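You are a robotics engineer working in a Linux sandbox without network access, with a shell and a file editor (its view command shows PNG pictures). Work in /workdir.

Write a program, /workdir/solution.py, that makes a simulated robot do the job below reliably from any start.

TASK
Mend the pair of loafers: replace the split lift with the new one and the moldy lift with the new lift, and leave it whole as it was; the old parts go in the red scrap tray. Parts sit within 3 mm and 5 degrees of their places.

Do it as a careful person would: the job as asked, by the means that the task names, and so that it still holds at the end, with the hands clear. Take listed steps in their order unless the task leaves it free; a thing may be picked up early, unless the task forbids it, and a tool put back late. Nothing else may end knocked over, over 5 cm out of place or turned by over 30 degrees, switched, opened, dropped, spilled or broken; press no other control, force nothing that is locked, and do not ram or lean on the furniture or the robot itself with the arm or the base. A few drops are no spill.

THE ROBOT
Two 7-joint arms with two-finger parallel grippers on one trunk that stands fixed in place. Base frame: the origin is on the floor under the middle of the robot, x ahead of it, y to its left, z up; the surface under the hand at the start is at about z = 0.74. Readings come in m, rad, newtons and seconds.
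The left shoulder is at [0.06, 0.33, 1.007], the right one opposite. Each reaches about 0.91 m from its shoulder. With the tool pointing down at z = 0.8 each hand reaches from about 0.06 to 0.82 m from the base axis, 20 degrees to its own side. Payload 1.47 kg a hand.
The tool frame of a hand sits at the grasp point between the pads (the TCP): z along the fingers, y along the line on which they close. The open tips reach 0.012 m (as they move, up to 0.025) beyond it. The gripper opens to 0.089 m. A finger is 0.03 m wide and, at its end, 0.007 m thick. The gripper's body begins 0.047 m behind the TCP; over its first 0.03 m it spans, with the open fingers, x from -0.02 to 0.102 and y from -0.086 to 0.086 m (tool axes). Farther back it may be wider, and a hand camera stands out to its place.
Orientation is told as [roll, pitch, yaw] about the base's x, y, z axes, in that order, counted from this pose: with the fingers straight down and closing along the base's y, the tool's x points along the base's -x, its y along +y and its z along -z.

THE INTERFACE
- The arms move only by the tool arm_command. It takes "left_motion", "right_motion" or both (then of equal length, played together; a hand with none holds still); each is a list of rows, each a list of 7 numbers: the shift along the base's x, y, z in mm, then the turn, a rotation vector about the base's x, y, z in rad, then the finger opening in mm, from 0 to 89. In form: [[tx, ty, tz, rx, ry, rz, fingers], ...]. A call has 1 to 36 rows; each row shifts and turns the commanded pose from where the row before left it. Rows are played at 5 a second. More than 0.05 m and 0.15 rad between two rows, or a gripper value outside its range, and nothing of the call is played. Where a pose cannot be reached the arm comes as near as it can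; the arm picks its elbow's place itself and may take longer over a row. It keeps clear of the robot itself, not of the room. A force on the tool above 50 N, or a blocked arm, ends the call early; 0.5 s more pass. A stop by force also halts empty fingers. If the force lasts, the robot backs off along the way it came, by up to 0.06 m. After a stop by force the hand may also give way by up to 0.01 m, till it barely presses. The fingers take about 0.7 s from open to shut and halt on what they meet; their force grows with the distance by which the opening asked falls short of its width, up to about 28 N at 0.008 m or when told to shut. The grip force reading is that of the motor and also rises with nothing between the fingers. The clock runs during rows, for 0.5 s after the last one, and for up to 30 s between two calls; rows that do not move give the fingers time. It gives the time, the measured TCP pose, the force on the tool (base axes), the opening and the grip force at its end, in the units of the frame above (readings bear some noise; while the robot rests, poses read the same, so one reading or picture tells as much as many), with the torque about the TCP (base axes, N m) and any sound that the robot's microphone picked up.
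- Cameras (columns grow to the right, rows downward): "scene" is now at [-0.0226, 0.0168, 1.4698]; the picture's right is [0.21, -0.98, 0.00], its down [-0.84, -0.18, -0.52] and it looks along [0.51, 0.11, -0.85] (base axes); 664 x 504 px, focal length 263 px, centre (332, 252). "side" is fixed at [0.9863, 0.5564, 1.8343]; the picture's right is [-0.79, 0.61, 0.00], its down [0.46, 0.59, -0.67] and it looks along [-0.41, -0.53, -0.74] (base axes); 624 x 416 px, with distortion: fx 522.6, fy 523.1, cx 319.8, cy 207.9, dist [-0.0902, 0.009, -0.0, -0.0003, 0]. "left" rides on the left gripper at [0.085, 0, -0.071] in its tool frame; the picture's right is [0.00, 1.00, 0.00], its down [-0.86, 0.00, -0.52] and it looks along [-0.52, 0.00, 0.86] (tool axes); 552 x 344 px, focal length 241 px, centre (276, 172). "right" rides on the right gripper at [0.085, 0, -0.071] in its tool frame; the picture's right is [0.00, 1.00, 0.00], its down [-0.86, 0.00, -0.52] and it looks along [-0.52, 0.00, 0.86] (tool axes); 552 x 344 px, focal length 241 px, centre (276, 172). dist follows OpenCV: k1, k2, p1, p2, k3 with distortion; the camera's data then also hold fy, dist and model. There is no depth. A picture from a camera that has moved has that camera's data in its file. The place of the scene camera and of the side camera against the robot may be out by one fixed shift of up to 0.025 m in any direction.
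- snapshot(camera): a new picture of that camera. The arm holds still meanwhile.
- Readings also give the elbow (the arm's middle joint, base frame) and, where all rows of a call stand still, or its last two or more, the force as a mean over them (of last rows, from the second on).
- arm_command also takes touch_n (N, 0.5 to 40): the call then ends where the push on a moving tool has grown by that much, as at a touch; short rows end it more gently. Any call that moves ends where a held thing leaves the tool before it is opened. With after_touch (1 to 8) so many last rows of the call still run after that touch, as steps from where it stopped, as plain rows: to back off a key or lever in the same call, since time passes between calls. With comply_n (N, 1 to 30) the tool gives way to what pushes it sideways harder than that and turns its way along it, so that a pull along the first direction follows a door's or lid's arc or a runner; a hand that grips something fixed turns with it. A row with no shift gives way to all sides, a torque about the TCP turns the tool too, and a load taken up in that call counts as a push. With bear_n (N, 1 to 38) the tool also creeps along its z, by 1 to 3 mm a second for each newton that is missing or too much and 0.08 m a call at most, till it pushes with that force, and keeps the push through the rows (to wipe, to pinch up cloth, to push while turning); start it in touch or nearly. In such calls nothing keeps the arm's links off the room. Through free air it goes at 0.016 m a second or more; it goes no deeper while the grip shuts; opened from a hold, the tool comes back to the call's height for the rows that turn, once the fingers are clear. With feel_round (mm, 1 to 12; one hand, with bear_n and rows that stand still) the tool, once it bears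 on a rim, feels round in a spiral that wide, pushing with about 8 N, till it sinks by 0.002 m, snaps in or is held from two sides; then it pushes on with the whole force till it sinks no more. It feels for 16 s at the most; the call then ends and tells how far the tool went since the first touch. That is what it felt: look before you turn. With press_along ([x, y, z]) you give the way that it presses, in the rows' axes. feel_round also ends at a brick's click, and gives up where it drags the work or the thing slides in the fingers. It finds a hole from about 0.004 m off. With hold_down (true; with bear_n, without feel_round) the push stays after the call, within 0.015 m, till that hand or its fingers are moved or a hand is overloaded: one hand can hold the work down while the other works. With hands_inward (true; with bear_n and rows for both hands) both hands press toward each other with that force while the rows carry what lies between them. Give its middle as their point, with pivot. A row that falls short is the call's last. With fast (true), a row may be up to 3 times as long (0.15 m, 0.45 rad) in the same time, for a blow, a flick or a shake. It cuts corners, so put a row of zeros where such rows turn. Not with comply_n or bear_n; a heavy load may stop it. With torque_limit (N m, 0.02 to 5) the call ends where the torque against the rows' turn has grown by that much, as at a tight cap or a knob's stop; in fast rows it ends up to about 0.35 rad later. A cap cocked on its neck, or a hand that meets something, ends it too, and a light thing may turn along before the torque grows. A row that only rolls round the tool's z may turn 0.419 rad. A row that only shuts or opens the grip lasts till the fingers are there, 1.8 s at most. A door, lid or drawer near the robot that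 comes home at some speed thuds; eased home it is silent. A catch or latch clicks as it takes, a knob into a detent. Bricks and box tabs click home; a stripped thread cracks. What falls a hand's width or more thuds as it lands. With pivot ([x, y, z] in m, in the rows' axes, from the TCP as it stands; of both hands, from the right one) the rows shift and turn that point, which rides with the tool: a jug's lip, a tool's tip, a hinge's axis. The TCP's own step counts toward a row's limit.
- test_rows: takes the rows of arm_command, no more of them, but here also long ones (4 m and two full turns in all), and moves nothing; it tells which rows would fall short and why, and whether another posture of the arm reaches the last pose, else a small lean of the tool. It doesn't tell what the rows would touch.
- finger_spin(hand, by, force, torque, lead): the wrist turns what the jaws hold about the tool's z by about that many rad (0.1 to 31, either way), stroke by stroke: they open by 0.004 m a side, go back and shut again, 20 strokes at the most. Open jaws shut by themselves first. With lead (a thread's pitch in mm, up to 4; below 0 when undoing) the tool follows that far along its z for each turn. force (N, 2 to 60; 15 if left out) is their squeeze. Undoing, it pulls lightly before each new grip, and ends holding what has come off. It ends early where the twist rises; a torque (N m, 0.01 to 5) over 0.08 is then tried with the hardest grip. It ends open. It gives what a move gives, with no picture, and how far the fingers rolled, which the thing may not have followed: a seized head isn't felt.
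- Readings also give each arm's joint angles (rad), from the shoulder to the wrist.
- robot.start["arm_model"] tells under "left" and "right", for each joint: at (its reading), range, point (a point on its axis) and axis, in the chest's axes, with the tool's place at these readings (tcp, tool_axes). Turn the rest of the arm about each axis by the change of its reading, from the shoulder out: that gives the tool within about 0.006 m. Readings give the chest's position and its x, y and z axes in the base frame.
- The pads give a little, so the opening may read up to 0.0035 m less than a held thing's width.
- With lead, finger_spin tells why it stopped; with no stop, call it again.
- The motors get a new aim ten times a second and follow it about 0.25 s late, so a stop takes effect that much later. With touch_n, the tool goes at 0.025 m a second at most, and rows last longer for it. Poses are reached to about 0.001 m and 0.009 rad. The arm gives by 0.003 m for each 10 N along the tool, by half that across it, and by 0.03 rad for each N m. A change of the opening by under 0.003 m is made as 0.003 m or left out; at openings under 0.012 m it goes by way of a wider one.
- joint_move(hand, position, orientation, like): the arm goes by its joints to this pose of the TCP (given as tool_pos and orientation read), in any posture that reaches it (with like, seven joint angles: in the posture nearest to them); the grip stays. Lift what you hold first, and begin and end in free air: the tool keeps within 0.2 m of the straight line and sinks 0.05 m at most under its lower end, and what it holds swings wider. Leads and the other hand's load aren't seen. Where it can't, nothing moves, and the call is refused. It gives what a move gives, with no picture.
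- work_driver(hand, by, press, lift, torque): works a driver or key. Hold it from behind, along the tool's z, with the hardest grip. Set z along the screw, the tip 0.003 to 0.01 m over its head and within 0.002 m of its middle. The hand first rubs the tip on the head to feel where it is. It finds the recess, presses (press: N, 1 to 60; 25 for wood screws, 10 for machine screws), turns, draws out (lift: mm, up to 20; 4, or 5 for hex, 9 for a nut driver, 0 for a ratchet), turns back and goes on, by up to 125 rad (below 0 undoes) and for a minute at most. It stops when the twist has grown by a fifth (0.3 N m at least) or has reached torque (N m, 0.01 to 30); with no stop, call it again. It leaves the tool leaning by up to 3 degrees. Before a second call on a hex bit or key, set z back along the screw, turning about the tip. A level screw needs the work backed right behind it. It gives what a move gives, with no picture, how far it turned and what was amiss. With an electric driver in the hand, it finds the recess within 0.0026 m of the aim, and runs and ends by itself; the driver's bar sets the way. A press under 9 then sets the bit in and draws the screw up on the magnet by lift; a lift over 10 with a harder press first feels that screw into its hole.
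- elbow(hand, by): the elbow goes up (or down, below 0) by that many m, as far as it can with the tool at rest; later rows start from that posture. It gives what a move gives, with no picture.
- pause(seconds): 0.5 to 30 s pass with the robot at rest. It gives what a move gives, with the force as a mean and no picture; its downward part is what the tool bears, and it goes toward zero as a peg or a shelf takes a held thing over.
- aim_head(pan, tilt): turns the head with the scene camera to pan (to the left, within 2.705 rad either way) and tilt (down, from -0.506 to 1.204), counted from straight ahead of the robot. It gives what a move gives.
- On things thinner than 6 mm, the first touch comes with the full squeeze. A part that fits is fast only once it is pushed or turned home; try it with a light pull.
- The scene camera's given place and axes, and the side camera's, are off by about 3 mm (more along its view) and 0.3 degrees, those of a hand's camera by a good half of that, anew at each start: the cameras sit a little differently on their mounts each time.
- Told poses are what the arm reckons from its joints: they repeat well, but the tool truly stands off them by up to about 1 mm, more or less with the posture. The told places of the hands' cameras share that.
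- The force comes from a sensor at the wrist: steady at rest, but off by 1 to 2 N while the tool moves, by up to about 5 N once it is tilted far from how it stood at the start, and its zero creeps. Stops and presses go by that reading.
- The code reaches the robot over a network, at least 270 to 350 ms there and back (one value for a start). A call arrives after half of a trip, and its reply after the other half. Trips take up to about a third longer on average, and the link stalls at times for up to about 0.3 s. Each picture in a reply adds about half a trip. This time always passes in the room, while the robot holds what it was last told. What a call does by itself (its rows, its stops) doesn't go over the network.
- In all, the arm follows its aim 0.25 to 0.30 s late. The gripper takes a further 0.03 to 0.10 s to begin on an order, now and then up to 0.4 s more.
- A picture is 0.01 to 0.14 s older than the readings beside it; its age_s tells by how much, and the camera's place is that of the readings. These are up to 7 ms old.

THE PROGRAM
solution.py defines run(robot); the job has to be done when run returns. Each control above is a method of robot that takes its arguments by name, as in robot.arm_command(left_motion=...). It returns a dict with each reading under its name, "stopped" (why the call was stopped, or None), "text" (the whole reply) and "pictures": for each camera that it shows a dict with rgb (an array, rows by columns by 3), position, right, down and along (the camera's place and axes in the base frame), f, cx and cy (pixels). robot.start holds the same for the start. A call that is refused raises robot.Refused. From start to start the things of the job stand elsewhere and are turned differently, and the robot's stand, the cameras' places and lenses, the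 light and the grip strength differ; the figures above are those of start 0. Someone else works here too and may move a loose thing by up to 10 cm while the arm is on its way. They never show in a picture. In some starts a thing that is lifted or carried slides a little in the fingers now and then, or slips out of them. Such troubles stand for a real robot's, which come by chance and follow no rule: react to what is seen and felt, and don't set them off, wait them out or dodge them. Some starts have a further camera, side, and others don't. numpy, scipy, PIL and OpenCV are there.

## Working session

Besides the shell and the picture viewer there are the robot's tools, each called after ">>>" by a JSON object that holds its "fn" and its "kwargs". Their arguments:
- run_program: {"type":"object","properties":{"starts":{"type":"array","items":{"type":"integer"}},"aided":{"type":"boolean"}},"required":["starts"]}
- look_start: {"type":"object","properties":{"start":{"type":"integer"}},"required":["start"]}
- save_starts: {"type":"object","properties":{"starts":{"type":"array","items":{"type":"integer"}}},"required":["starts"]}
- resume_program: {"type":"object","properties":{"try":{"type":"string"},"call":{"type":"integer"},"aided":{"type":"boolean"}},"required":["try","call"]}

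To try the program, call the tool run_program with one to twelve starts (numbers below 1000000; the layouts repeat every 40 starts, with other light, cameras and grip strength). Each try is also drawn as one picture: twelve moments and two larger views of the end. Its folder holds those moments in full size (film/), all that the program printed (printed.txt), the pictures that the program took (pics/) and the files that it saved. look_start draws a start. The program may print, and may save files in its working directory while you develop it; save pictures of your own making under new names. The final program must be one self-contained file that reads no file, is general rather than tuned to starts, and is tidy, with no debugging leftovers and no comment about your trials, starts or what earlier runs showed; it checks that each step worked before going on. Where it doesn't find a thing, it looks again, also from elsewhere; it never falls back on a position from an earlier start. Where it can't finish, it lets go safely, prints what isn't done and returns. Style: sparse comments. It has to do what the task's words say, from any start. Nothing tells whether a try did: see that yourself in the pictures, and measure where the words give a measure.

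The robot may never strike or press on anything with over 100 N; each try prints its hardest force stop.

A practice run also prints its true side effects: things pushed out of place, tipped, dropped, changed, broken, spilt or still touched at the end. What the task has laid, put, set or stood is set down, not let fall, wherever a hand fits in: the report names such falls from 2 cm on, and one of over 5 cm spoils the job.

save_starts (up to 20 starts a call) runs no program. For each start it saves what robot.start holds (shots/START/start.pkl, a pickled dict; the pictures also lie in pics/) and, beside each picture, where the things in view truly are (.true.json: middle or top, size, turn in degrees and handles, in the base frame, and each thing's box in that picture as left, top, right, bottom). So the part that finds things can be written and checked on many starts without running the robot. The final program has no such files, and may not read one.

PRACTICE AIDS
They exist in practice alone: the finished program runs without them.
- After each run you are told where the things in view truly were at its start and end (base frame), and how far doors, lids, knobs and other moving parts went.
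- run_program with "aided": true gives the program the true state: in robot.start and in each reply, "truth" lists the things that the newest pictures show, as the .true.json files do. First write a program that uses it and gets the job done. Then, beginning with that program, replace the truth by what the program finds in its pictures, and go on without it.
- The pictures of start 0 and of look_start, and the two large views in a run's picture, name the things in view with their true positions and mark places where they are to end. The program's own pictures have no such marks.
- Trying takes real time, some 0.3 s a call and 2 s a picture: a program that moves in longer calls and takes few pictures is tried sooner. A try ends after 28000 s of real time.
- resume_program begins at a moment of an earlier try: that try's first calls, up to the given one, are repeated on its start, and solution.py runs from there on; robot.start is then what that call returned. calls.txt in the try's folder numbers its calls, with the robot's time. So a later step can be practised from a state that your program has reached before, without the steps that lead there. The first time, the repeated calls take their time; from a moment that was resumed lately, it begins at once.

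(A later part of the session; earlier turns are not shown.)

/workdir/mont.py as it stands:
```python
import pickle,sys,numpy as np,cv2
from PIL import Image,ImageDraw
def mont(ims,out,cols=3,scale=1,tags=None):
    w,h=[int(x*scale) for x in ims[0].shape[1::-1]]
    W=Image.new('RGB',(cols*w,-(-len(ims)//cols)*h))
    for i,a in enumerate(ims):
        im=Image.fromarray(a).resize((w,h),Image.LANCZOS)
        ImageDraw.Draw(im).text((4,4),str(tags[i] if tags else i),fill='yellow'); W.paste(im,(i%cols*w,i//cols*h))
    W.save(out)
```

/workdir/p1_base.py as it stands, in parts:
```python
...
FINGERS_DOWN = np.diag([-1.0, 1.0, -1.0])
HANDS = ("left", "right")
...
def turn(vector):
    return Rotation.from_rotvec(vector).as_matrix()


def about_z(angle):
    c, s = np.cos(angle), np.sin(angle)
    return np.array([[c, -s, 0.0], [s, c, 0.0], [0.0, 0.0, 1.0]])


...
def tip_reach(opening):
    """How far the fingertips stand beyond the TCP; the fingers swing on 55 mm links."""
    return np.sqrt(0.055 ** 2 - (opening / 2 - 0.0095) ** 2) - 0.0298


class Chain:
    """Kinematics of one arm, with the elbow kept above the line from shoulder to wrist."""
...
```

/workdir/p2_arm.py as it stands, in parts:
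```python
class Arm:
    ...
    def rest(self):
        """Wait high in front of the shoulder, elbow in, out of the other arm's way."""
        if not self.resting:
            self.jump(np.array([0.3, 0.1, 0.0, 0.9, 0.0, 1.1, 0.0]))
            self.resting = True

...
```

>>> {"fn": "run_program", "kwargs": {"starts": [0,5,12,13,24,26,23], "aided": true}}

```text
start 0: the program ran to its end; ended at 26 s after 15 calls; force stops 0; side effects: none; picture: runs/008_start0/film.png
truly, at the start (base frame, m): new lift middle [0.641, 0.063, 0.744], turned 53.0 degrees; brown lift middle [0.528, -0.038, 0.851], turned -180.0 degrees; new lift middle [0.316, -0.071, 0.744], turned 59.0 degrees; brown lift middle [0.392, -0.038, 0.851], turned -180.0 degrees; black heel cap middle [0.528, -0.038, 0.861], turned -180.0 degrees; black heel cap middle [0.392, -0.038, 0.861], turned -180.0 degrees; split lift middle [0.528, -0.038, 0.842], turned -180.0 degrees; moldy lift middle [0.392, -0.038, 0.842], turned -180.0 degrees; red scrap tray top [0.35, 0.12, 0.744], turned -180.0 degrees; red scrap tray middle [0.35, 0.12, 0.752], turned -180.0 degrees; leaflet middle [0.482, -0.318, 0.873], turned 180.0 degrees
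truly, at the end (base frame, m): new lift middle [0.641, 0.063, 0.744], turned 53.0 degrees; brown lift middle [0.528, -0.038, 0.851], turned -180.0 degrees; new lift middle [0.316, -0.071, 0.744], turned 59.0 degrees; brown lift middle [0.392, -0.038, 0.851], turned -180.0 degrees; black heel cap middle [0.528, -0.038, 0.861], turned -180.0 degrees; black heel cap middle [0.392, -0.038, 0.861], turned -180.0 degrees; split lift middle [0.528, -0.038, 0.842], turned -180.0 degrees; moldy lift middle [0.392, -0.038, 0.842], turned -180.0 degrees; red scrap tray top [0.35, 0.12, 0.744], turned -180.0 degrees; sign mast middle [0.765, -0.1, 0.834], turned 0.0 degrees; medium post middle [0.745, -0.025, 0.778], turned -180.0 degrees; sign mast middle [0.83, -0.1, 0.834], turned -180.0 degrees; short post middle [0.8, -0.025, 0.768], turned -180.0 degrees; pink baby loafer middle [0.736, 0.105, 0.765], turned -176.0 degrees; long post middle [0.855, -0.025, 0.788], turned -180.0 degrees; yellow baby slip-on shoe middle [0.814, 0.105, 0.77], turned -178.0 degrees

start 5: the program ran to its end; ended at 25 s after 15 calls; force stops 0; side effects: none; picture: runs/008_start5/film.png
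truly, at the start (base frame, m): new lift middle [0.706, -0.029, 0.744], turned 72.0 degrees; brown lift middle [0.578, -0.188, 0.851], turned -180.0 degrees; new lift middle [0.718, -0.197, 0.744], turned 176.0 degrees; brown lift middle [0.442, -0.188, 0.851], turned -180.0 degrees; black heel cap middle [0.578, -0.188, 0.861], turned -180.0 degrees; black heel cap middle [0.442, -0.188, 0.861], turned -180.0 degrees; split lift middle [0.578, -0.188, 0.842], turned -180.0 degrees; moldy lift middle [0.442, -0.188, 0.842], turned -180.0 degrees; red scrap tray top [0.482, -0.027, 0.744], turned 178.0 degrees; red scrap tray middle [0.482, -0.027, 0.752], turned 178.0 degrees; leaflet middle [0.548, -0.5, 0.873], turned -174.0 degrees
truly, at the end (base frame, m): new lift middle [0.706, -0.029, 0.744], turned 72.0 degrees; brown lift middle [0.578, -0.188, 0.851], turned -180.0 degrees; new lift middle [0.718, -0.197, 0.744], turned 176.0 degrees; brown lift middle [0.442, -0.188, 0.851], turned -180.0 degrees; black heel cap middle [0.578, -0.188, 0.861], turned -180.0 degrees; black heel cap middle [0.442, -0.188, 0.861], turned -180.0 degrees; split lift middle [0.578, -0.188, 0.842], turned -180.0 degrees; moldy lift middle [0.442, -0.188, 0.842], turned -180.0 degrees; red scrap tray top [0.482, -0.027, 0.744], turned 178.0 degrees; sign mast middle [0.815, -0.25, 0.834], turned 0.0 degrees; medium post middle [0.795, -0.175, 0.778], turned -180.0 degrees; sign mast middle [0.88, -0.25, 0.834], turned -180.0 degrees; pink baby loafer middle [0.786, -0.045, 0.765], turned -176.0 degrees; red scrap tray middle [0.482, -0.027, 0.752], turned 178.0 degrees; short post middle [0.85, -0.175, 0.768], turned -180.0 degrees; leaflet middle [0.548, -0.5, 0.873], turned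 -174.0 degrees

start 12: the program ran to its end; ended at 26 s after 15 calls; force stops 0; side effects: none; picture: runs/008_start12/film.png
truly, at the start (base frame, m): new lift middle [0.313, -0.023, 0.744], turned 35.0 degrees; brown lift middle [0.528, -0.038, 0.851], turned -180.0 degrees; new lift middle [0.653, -0.125, 0.744], turned -133.0 degrees; brown lift middle [0.392, -0.038, 0.851], turned -180.0 degrees; black heel cap middle [0.528, -0.038, 0.861], turned -180.0 degrees; black heel cap middle [0.392, -0.038, 0.861], turned -180.0 degrees; split lift middle [0.528, -0.038, 0.842], turned -180.0 degrees; moldy lift middle [0.392, -0.038, 0.842], turned -180.0 degrees; red scrap tray top [0.461, 0.094, 0.744], turned 2.0 degrees; red scrap tray middle [0.461, 0.094, 0.752], turned 2.0 degrees; leaflet middle [0.543, -0.347, 0.873], turned -174.0 degrees
truly, at the end (base frame, m): new lift middle [0.313, -0.023, 0.744], turned 35.0 degrees; brown lift middle [0.528, -0.038, 0.851], turned -180.0 degrees; new lift middle [0.653, -0.125, 0.744], turned -133.0 degrees; brown lift middle [0.392, -0.038, 0.851], turned -180.0 degrees; black heel cap middle [0.528, -0.038, 0.861], turned -180.0 degrees; black heel cap middle [0.392, -0.038, 0.861], turned -180.0 degrees; split lift middle [0.528, -0.038, 0.842], turned -180.0 degrees; moldy lift middle [0.392, -0.038, 0.842], turned -180.0 degrees; red scrap tray top [0.461, 0.094, 0.744], turned 2.0 degrees; sign mast middle [0.765, -0.1, 0.834], turned 0.0 degrees; medium post middle [0.745, -0.025, 0.778], turned -180.0 degrees; sign mast middle [0.83, -0.1, 0.834], turned -180.0 degrees; leaflet middle [0.543, -0.347, 0.873], turned -174.0 degrees; short post middle [0.8, -0.025,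 0.768], turned -180.0 degrees; long post middle [0.855, -0.025, 0.788], turned -180.0 degrees; pink baby loafer middle [0.736, 0.105, 0.765], turned -176.0 degrees

start 13: the program ran to its end; ended at 25 s after 15 calls; force stops 0; side effects: none; picture: runs/008_start13/film.png
truly, at the start (base frame, m): new lift middle [0.627, -0.003, 0.744], turned 98.0 degrees; brown lift middle [0.578, -0.138, 0.851], turned -180.0 degrees; new lift middle [0.708, -0.217, 0.744], turned 147.0 degrees; brown lift middle [0.442, -0.138, 0.851], turned -180.0 degrees; black heel cap middle [0.578, -0.138, 0.861], turned -180.0 degrees; black heel cap middle [0.442, -0.138, 0.861], turned -180.0 degrees; split lift middle [0.578, -0.138, 0.842], turned -180.0 degrees; moldy lift middle [0.442, -0.138, 0.842], turned -180.0 degrees; red scrap tray top [0.4, 0.02, 0.744], turned -180.0 degrees; red scrap tray middle [0.4, 0.02, 0.752], turned -180.0 degrees; leaflet middle [0.521, -0.454, 0.873], turned -176.0 degrees
truly, at the end (base frame, m): new lift middle [0.627, -0.003, 0.744], turned 98.0 degrees; brown lift middle [0.578, -0.138, 0.851], turned -180.0 degrees; new lift middle [0.708, -0.217, 0.744], turned 147.0 degrees; brown lift middle [0.442, -0.138, 0.851], turned -180.0 degrees; black heel cap middle [0.578, -0.138, 0.861], turned -180.0 degrees; black heel cap middle [0.442, -0.138, 0.861], turned -180.0 degrees; split lift middle [0.578, -0.138, 0.842], turned -180.0 degrees; moldy lift middle [0.442, -0.138, 0.842], turned -180.0 degrees; red scrap tray top [0.4, 0.02, 0.744], turned -180.0 degrees; sign mast middle [0.815, -0.2, 0.834], turned 0.0 degrees; medium post middle [0.795, -0.125, 0.778], turned -180.0 degrees; sign mast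 middle [0.88, -0.2, 0.834], turned -180.0 degrees; short post middle [0.85, -0.125, 0.768], turned -180.0 degrees; pink baby loafer middle [0.786, 0.005, 0.765], turned -176.0 degrees; long post middle [0.905, -0.125, 0.788], turned -180.0 degrees; leaflet middle [0.521, -0.454, 0.873], turned -176.0 degrees

start 24: the program ran to its end; ended at 26 s after 15 calls; force stops 0; side effects: none; picture: runs/008_start24/film.png
truly, at the start (base frame, m): new lift middle [0.645, 0.017, 0.744], turned -105.0 degrees; brown lift middle [0.528, -0.038, 0.851], turned 180.0 degrees; new lift middle [0.573, 0.104, 0.744], turned 88.0 degrees; brown lift middle [0.392, -0.038, 0.851], turned 180.0 degrees; black heel cap middle [0.528, -0.038, 0.861], turned 180.0 degrees; black heel cap middle [0.392, -0.038, 0.861], turned 180.0 degrees; split lift middle [0.528, -0.038, 0.842], turned 180.0 degrees; moldy lift middle [0.392, -0.038, 0.842], turned 180.0 degrees; red scrap tray top [0.35, 0.12, 0.744], turned -180.0 degrees; leaflet middle [0.477, -0.337, 0.873], turned -179.0 degrees; red scrap tray middle [0.35, 0.12, 0.752], turned -180.0 degrees; sign mast middle [0.765, -0.1, 0.834], turned 0.0 degrees; medium post middle [0.745, -0.025, 0.778], turned -180.0 degrees
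truly, at the end (base frame, m): new lift middle [0.645, 0.017, 0.744], turned -105.0 degrees; brown lift middle [0.528, -0.038, 0.851], turned 180.0 degrees; new lift middle [0.573, 0.104, 0.744], turned 88.0 degrees; brown lift middle [0.392, -0.038, 0.851], turned 180.0 degrees; black heel cap middle [0.528, -0.038, 0.861], turned 180.0 degrees; black heel cap middle [0.392, -0.038, 0.861], turned 180.0 degrees; split lift middle [0.528, -0.038, 0.842], turned 180.0 degrees; moldy lift middle [0.392, -0.038, 0.842], turned 180.0 degrees; red scrap tray top [0.35, 0.12, 0.744], turned -180.0 degrees; sign mast middle [0.765, -0.1, 0.834], turned 0.0 degrees; medium post middle [0.745, -0.025, 0.778], turned -180.0 degrees; sign mast middle [0.83, -0.1, 0.834], turned -180.0 degrees; short post middle [0.8, -0.025, 0.768], turned -180.0 degrees; pink baby loafer middle [0.736, 0.105, 0.765], turned -176.0 degrees; long post middle [0.855, -0.025, 0.788], turned -180.0 degrees; yellow baby slip-on shoe middle [0.814, 0.105, 0.77], turned -178.0 degrees

start 26: the program ran to its end; ended at 27 s after 15 calls; force stops 0; side effects: none; picture: runs/008_start26/film.png
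truly, at the start (base frame, m): new lift middle [0.76, -0.021, 0.744], turned 6.0 degrees; brown lift middle [0.628, -0.088, 0.851], turned -180.0 degrees; new lift middle [0.412, -0.185, 0.744], turned -56.0 degrees; brown lift middle [0.492, -0.088, 0.851], turned -180.0 degrees; black heel cap middle [0.628, -0.088, 0.861], turned -180.0 degrees; black heel cap middle [0.492, -0.088, 0.861], turned -180.0 degrees; split lift middle [0.628, -0.088, 0.842], turned -180.0 degrees; moldy lift middle [0.492, -0.088, 0.842], turned -180.0 degrees; red scrap tray top [0.45, 0.07, 0.744], turned -180.0 degrees; red scrap tray middle [0.45, 0.07, 0.752], turned -180.0 degrees; leaflet middle [0.634, -0.369, 0.873], turned 179.0 degrees
truly, at the end (base frame, m): new lift middle [0.76, -0.021, 0.744], turned 6.0 degrees; brown lift middle [0.628, -0.088, 0.851], turned -180.0 degrees; new lift middle [0.412, -0.185, 0.744], turned -56.0 degrees; brown lift middle [0.492, -0.088, 0.851], turned -180.0 degrees; black heel cap middle [0.628, -0.088, 0.861], turned -180.0 degrees; black heel cap middle [0.492, -0.088, 0.861], turned -180.0 degrees; split lift middle [0.628, -0.088, 0.842], turned -180.0 degrees; moldy lift middle [0.492, -0.088, 0.842], turned -180.0 degrees; red scrap tray top [0.45, 0.07, 0.744], turned -180.0 degrees; sign mast middle [0.865, -0.15, 0.834], turned 0.0 degrees; medium post middle [0.845, -0.075, 0.778], turned -180.0 degrees; sign mast middle [0.93, -0.15, 0.834], turned -180.0 degrees; leaflet middle [0.634, -0.369, 0.873], turned 179.0 degrees; short post middle [0.9, -0.075, 0.768], turned -180.0 degrees; pink baby loafer middle [0.836, 0.055, 0.765], turned -176.0 degrees; long post middle [0.955, -0.075, 0.788], turned -180.0 degrees

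start 23: the program ran to its end; ended at 24 s after 15 calls; force stops 0; side effects: none; picture: runs/008_start23/film.png
truly, at the start (base frame, m): new lift middle [0.693, 0.166, 0.744], turned -66.0 degrees; brown lift middle [0.648, 0.028, 0.851], turned -135.0 degrees; new lift middle [0.541, 0.089, 0.744], turned 106.0 degrees; brown lift middle [0.552, -0.068, 0.851], turned -135.0 degrees; black heel cap middle [0.648, 0.028, 0.861], turned -135.0 degrees; black heel cap middle [0.552, -0.068, 0.861], turned -135.0 degrees; split lift middle [0.648, 0.028, 0.842], turned -135.0 degrees; moldy lift middle [0.552, -0.068, 0.842], turned -135.0 degrees; red scrap tray top [0.477, -0.119, 0.744], turned -44.0 degrees; red scrap tray middle [0.477, -0.119, 0.752], turned -44.0 degrees
truly, at the end (base frame, m): new lift middle [0.693, 0.166, 0.744], turned -66.0 degrees; brown lift middle [0.648, 0.028, 0.851], turned -135.0 degrees; new lift middle [0.541, 0.089, 0.744], turned 106.0 degrees; brown lift middle [0.552, -0.068, 0.851], turned -135.0 degrees; black heel cap middle [0.648, 0.028, 0.861], turned -135.0 degrees; black heel cap middle [0.552, -0.068, 0.861], turned -135.0 degrees; split lift middle [0.648, 0.028, 0.842], turned -135.0 degrees; moldy lift middle [0.552, -0.068, 0.842], turned -135.0 degrees; red scrap tray top [0.477, -0.119, 0.744], turned -44.0 degrees; sign mast middle [0.859, 0.152, 0.834], turned 45.0 degrees; medium post middle [0.792, 0.191, 0.778], turned -135.0 degrees; sign mast middle [0.905, 0.198, 0.834], turned -135.0 degrees; short post middle [0.831, 0.23, 0.768], turned -135.0 degrees; leaflet middle [0.834, -0.176, 0.873], turned -134.0 degrees; pink baby loafer middle [0.694, 0.276, 0.765],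 turned -131.0 degrees; long post middle [0.87, 0.269, 0.788], turned -135.0 degrees
```

```bash
cd /workdir
python -c "
from mont import *
ims=[]
for s in (13,24):
    d=pickle.load(open(f'runs/008_start{s}/survey.pkl','rb'))
    ims+=[v[0]['rgb'] for v in d['views'][1:]]
mont(ims,'v/a.png',3,1)"
```

```text
(no output)
```

View /workdir/v/a.png

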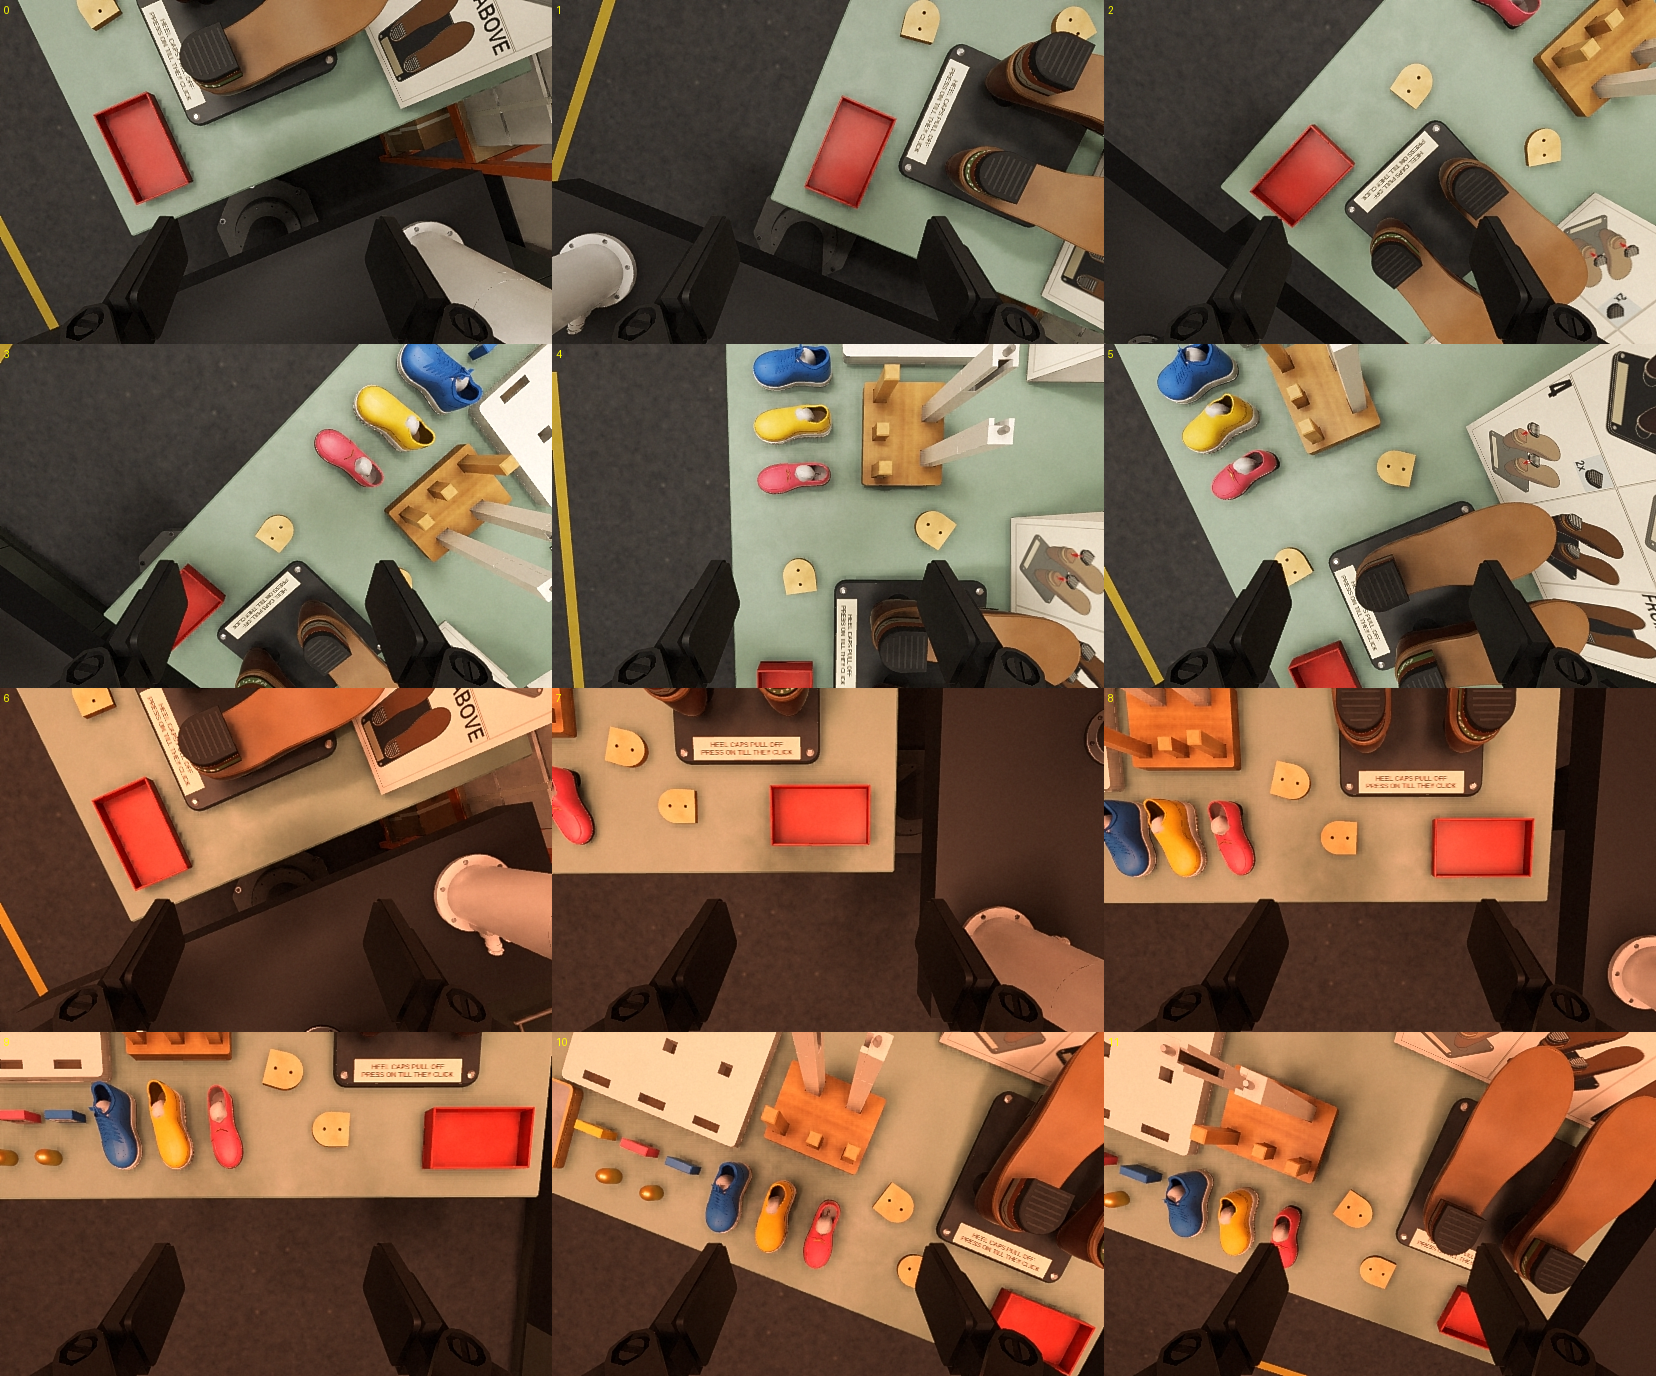

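```bash
cd /workdir; cat > p3_view.py <<'E'


def box(xs, ys, zs):
    return np.array([[x, y, z] for x in xs for y in ys for z in zs])


def mesh(xs, ys, z=0.0):
    x, y = np.meshgrid(xs, ys)
    return np.stack([x, y, np.full_like(x, z)], axis=-1)


class Pose:
    """Where a thing is: the middle of its underside, and its axes."""

    def __init__(self, place, axes):
        self.place, self.axes = np.array(place, float), axes

    @classmethod
    def flat(cls, place, yaw):
        return cls(place, about_z(yaw))

    @property
    def yaw(self):
        return np.arctan2(self.axes[1, 0], self.axes[0, 0])

    def to_world(self, points):
        return np.asarray(points) @ self.axes.T + self.place

    def to_local(self, points):
        return (np.asarray(points) - self.place) @ self.axes

    def moved(self, by):
        """Shifted and turned along and about its own axes."""
        return Pose(self.to_world(by[:3]), self.axes @ turn(by[3:]))


class View:
    """A picture with its camera; for a hand camera, the fingers are masked out."""

    def __init__(self, picture, tool=None, opening=0.089):
        self.eye = np.array(picture["position"], float)
        self.axes = np.array([picture["right"], picture["down"], picture["along"]], float)
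        self.focal, self.centre = picture["f"], np.array([picture["cx"], picture["cy"]]) - 0.5
        self.rgb = np.asarray(picture["rgb"], np.float32)
        self.tone = np.sqrt(cv2.GaussianBlur(self.rgb, (0, 0), 0.7) + 4)
        self.log = np.log(cv2.GaussianBlur(self.rgb, (0, 0), 1.0) + 4)
        self.clear = np.ones(self.rgb.shape[:2], np.float32)
        self.tool = tool and Pose(*tool)
        if tool:
            half, tip = opening / 2, tip_reach(opening)
            for side in (-1, 1):
                for ys, zs in (((0, 0.009), (-0.03, 0.002)), ((0, 0.016), (-0.06, -0.022)),
                               ((0, 0.042), (-0.075, -0.046))):
                    self.hide(self.tool.to_world(box((-0.018, 0.018), side * (half + np.array(ys)), tip + np.array(zs))))

    def hide(self, points):
        hull = cv2.convexHull(np.round(self.project(points)).astype(np.int32))
        cv2.fillConvexPoly(self.clear, hull, 0.0)

    def project(self, points):
        seen = (points - self.eye) @ self.axes.T
        return np.clip(self.centre + self.focal * seen[..., :2] / np.maximum(seen[..., 2:], 1e-3), -9999, 9999)

    @staticmethod
    def read(image, pixels):
        grid = pixels.reshape(-1, pixels.shape[-2], 2).astype(np.float32)
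        values = cv2.remap(image, grid, None, cv2.INTER_LINEAR, borderMode=cv2.BORDER_CONSTANT)
        return values.reshape(pixels.shape[:-1] + image.shape[2:])

    def sample(self, image, points):
        return self.read(image, self.project(points))

    def sees(self, points):
        return self.sample(self.clear, points) > 0.99

    def colour(self, points):
        """Median log colour at those of the points that are in view, or None."""
        seen = self.sees(points)
        return np.median(self.sample(self.log, points)[seen], axis=0) if seen.sum() >= 5 else None
E
cat > dev.py <<'E'
import pickle,json,glob,time,sys
from mont import *
for f in sorted(glob.glob('p[0-9]_*.py')): exec(compile(open(f).read(),f,'exec'))
def start_views(d):
    out={}
    for h in HANDS:
        out[h]=View(d['pictures'][h],(np.array(d[h+'_tool_pos']),Rotation.from_euler('xyz',d[h+'_orientation']).as_matrix()@FINGERS_DOWN))
    out['scene']=View(d['pictures']['scene']); return out
def shot(s):
    d=pickle.load(open(f'shots/{s}/start.pkl','rb')); th={}
    for f in glob.glob(f'shots/{s}/pics/*.true.json'):
        for t in json.load(open(f))['things']:
            if 'centre' in t: th[(t['name'],tuple(t['centre']))]=t
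    return d,list(th.values())
def tpose(t): return Pose.flat([*t['centre'][:2],t['foot_top_z'][0]],np.radians(t['yaw']+180))
def tstand(th):
    p=tpose([t for t in th if t['name']=='moldy lift'][0]); p.place=p.to_world([.068,0,0]); p.place[2]=.74; return p
def survey(s):
    f=sorted(glob.glob(f'runs/00[678]_start{s}/survey.pkl'))[-1]; d=pickle.load(open(f,'rb'))
    return [View(p,t) for p,t,_ in d['views'][1:]],View(d['views'][0][0])
SURV=[0,3,4,5,9,12,13,17,23,24,26]
E
cat > t.py <<'E'
from dev import *
np.set_printoptions(precision=2,suppress=True,linewidth=200)
def feat(c): return np.array([c.mean(-1),c[...,1]-(c[...,0]+c[...,2])/2,c[...,0]-c[...,2]]).T
rows={}
for s in range(28):
    d,th=shot(s); S=tstand(th)
    for n,v in start_views(d).items():
        if n=='right': continue
        ring=S.to_world(np.r_[mesh(np.linspace(-.2,.22,30),np.linspace(.085,.2,8)).reshape(-1,3)])
        t=v.colour(ring)
        if t is None: continue
        rows.setdefault('table',[]).append([s,*feat(t)])
        g=mesh(np.linspace(-.018,.018,7),np.linspace(-.018,.018,7)).reshape(-1,3)
        for k in th:
            if k['name'] in('new lift','black heel cap','red scrap tray'):
                c=v.colour(tpose(k).to_world(g+[0,0,.004 if 'tray' in k['name'] else .009]))
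                if c is not None and (k['name']!='new lift' or S.to_local(k['centre'])[1]>.09): rows.setdefault(k['name'],[]).append([s,*feat(c-t)])
        for name,p in (('sole',[-.068,-.12,.105]),('label',[0,.058,.008]),('plate',[-.0,.03,.008])):
            c=v.colour(S.to_world(g*[1,.3,1]+p))
            if c is not None: rows.setdefault(name,[]).append([s,*feat(c-t)])
for k,r in rows.items():
    r=np.array(r); print(k,len(r)); print(np.percentile(r[:,1:],[0,5,50,95,100],axis=0).T, r[r[:,0]==24][:,1:].tolist().__len__() and r[r[:,0]==24][0,1:])
l=pickle.load(open('runs/005_start0/log.pkl','rb')); ims=[]
for i in (3,8,28):
    _,c,r,st=l[i]; v=View(r['pictures'][c],(np.array(st['left_tool_pos']),Rotation.from_euler('xyz',st['left_orientation']).as_matrix()@FINGERS_DOWN),st['left_opening'])
    a=255*(v.rgb/255)**.5; a[...,2]+=80*(v.clear<1); ims.append(a.clip(0,255).astype(np.uint8))
mont(ims,'v/a.png',3,1)
E
python t.py
```

```text
table 56
[[ 4.76  4.81  4.97  5.14  5.25]
 [ 0.    0.03  0.09  0.12  0.12]
 [-0.04  0.    0.14  0.34  0.81]] [4.88 0.01 0.81]
new lift 56
[[-0.2   0.09  0.18  0.23  0.3 ]
 [-0.06 -0.01  0.03  0.1   0.13]
 [ 0.03  0.19  0.36  0.46  0.58]] [0.18 0.13 0.28]
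black heel cap 108
[[-1.34 -1.23 -1.09 -0.69 -0.07]
 [-0.13 -0.11 -0.07  0.    0.11]
 [-0.27 -0.14 -0.02  0.09  0.14]] [-1.07 -0.07  0.03]
red scrap tray 56
[[-0.7  -0.47 -0.29 -0.13 -0.08]
 [-0.71 -0.6  -0.43 -0.33 -0.27]
 [ 0.45  0.5   0.73  1.18  1.46]] [-0.27 -0.44  0.79]
sole 55
[[-1.81 -0.43 -0.28 -0.19 -0.13]
 [-0.18 -0.09 -0.06 -0.02  0.07]
 [ 0.33  0.4   0.5   0.62  0.7 ]] [-0.26 -0.04  0.52]
label 56
[[ 0.08  0.15  0.26  0.37  0.42]
 [-0.1  -0.09 -0.06 -0.01  0.04]
 [-0.23 -0.09  0.    0.09  0.12]] [ 0.16 -0.01 -0.05]
plate 56
[[-1.17 -1.08 -0.89 -0.41 -0.17]
 [-0.12 -0.11 -0.07 -0.04  0.05]
 [-0.17 -0.14 -0.03  0.09  0.14]] [-1.01 -0.07  0.  ]
```

View /workdir/v/a.png

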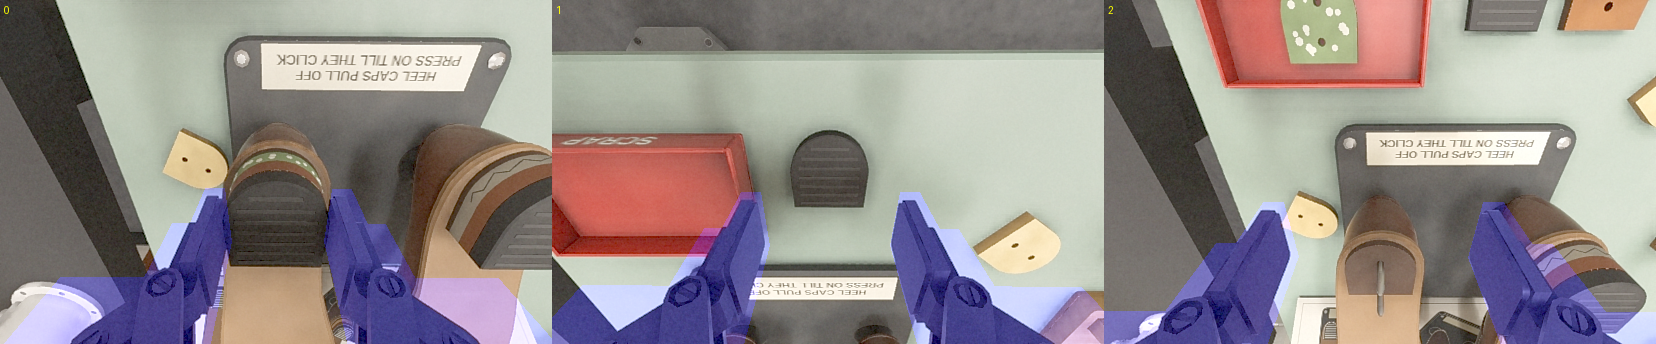

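```bash
cd /workdir; cat > t.py <<'E'
from dev import *
np.set_printoptions(precision=2,suppress=True,linewidth=200)
ims=[]
for s,k in((24,4),(24,5),(9,4),(23,4)):
    d,th=shot(s); S=tstand(th); vs,sc=survey(s); v=vs[k]
    ring=S.to_world(np.r_[mesh(np.linspace(-.2,.22,30),np.linspace(.085,.2,8)).reshape(-1,3)])
    t=v.colour(ring); print(s,np.exp(t)); c=v.log-t
    g=c[...,1]-(c[...,0]+c[...,2])/2; w=c[...,0]-c[...,2]
    cm=lambda x:cv2.applyColorMap((128+127*x).clip(0,255).astype(np.uint8),cv2.COLORMAP_TURBO)[...,::-1].copy()
    ims+=[v.rgb.astype(np.uint8),cm(g/.2),cm(w/.5)]
mont(ims,'v/a.png',3,1)
E
python t.py
```

```text
24 [203.88 148.03 100.01]
24 [196.07 145.43  97.34]
9 [162.35 189.97 182.46]
23 [168.78 177.23 157.21]
```

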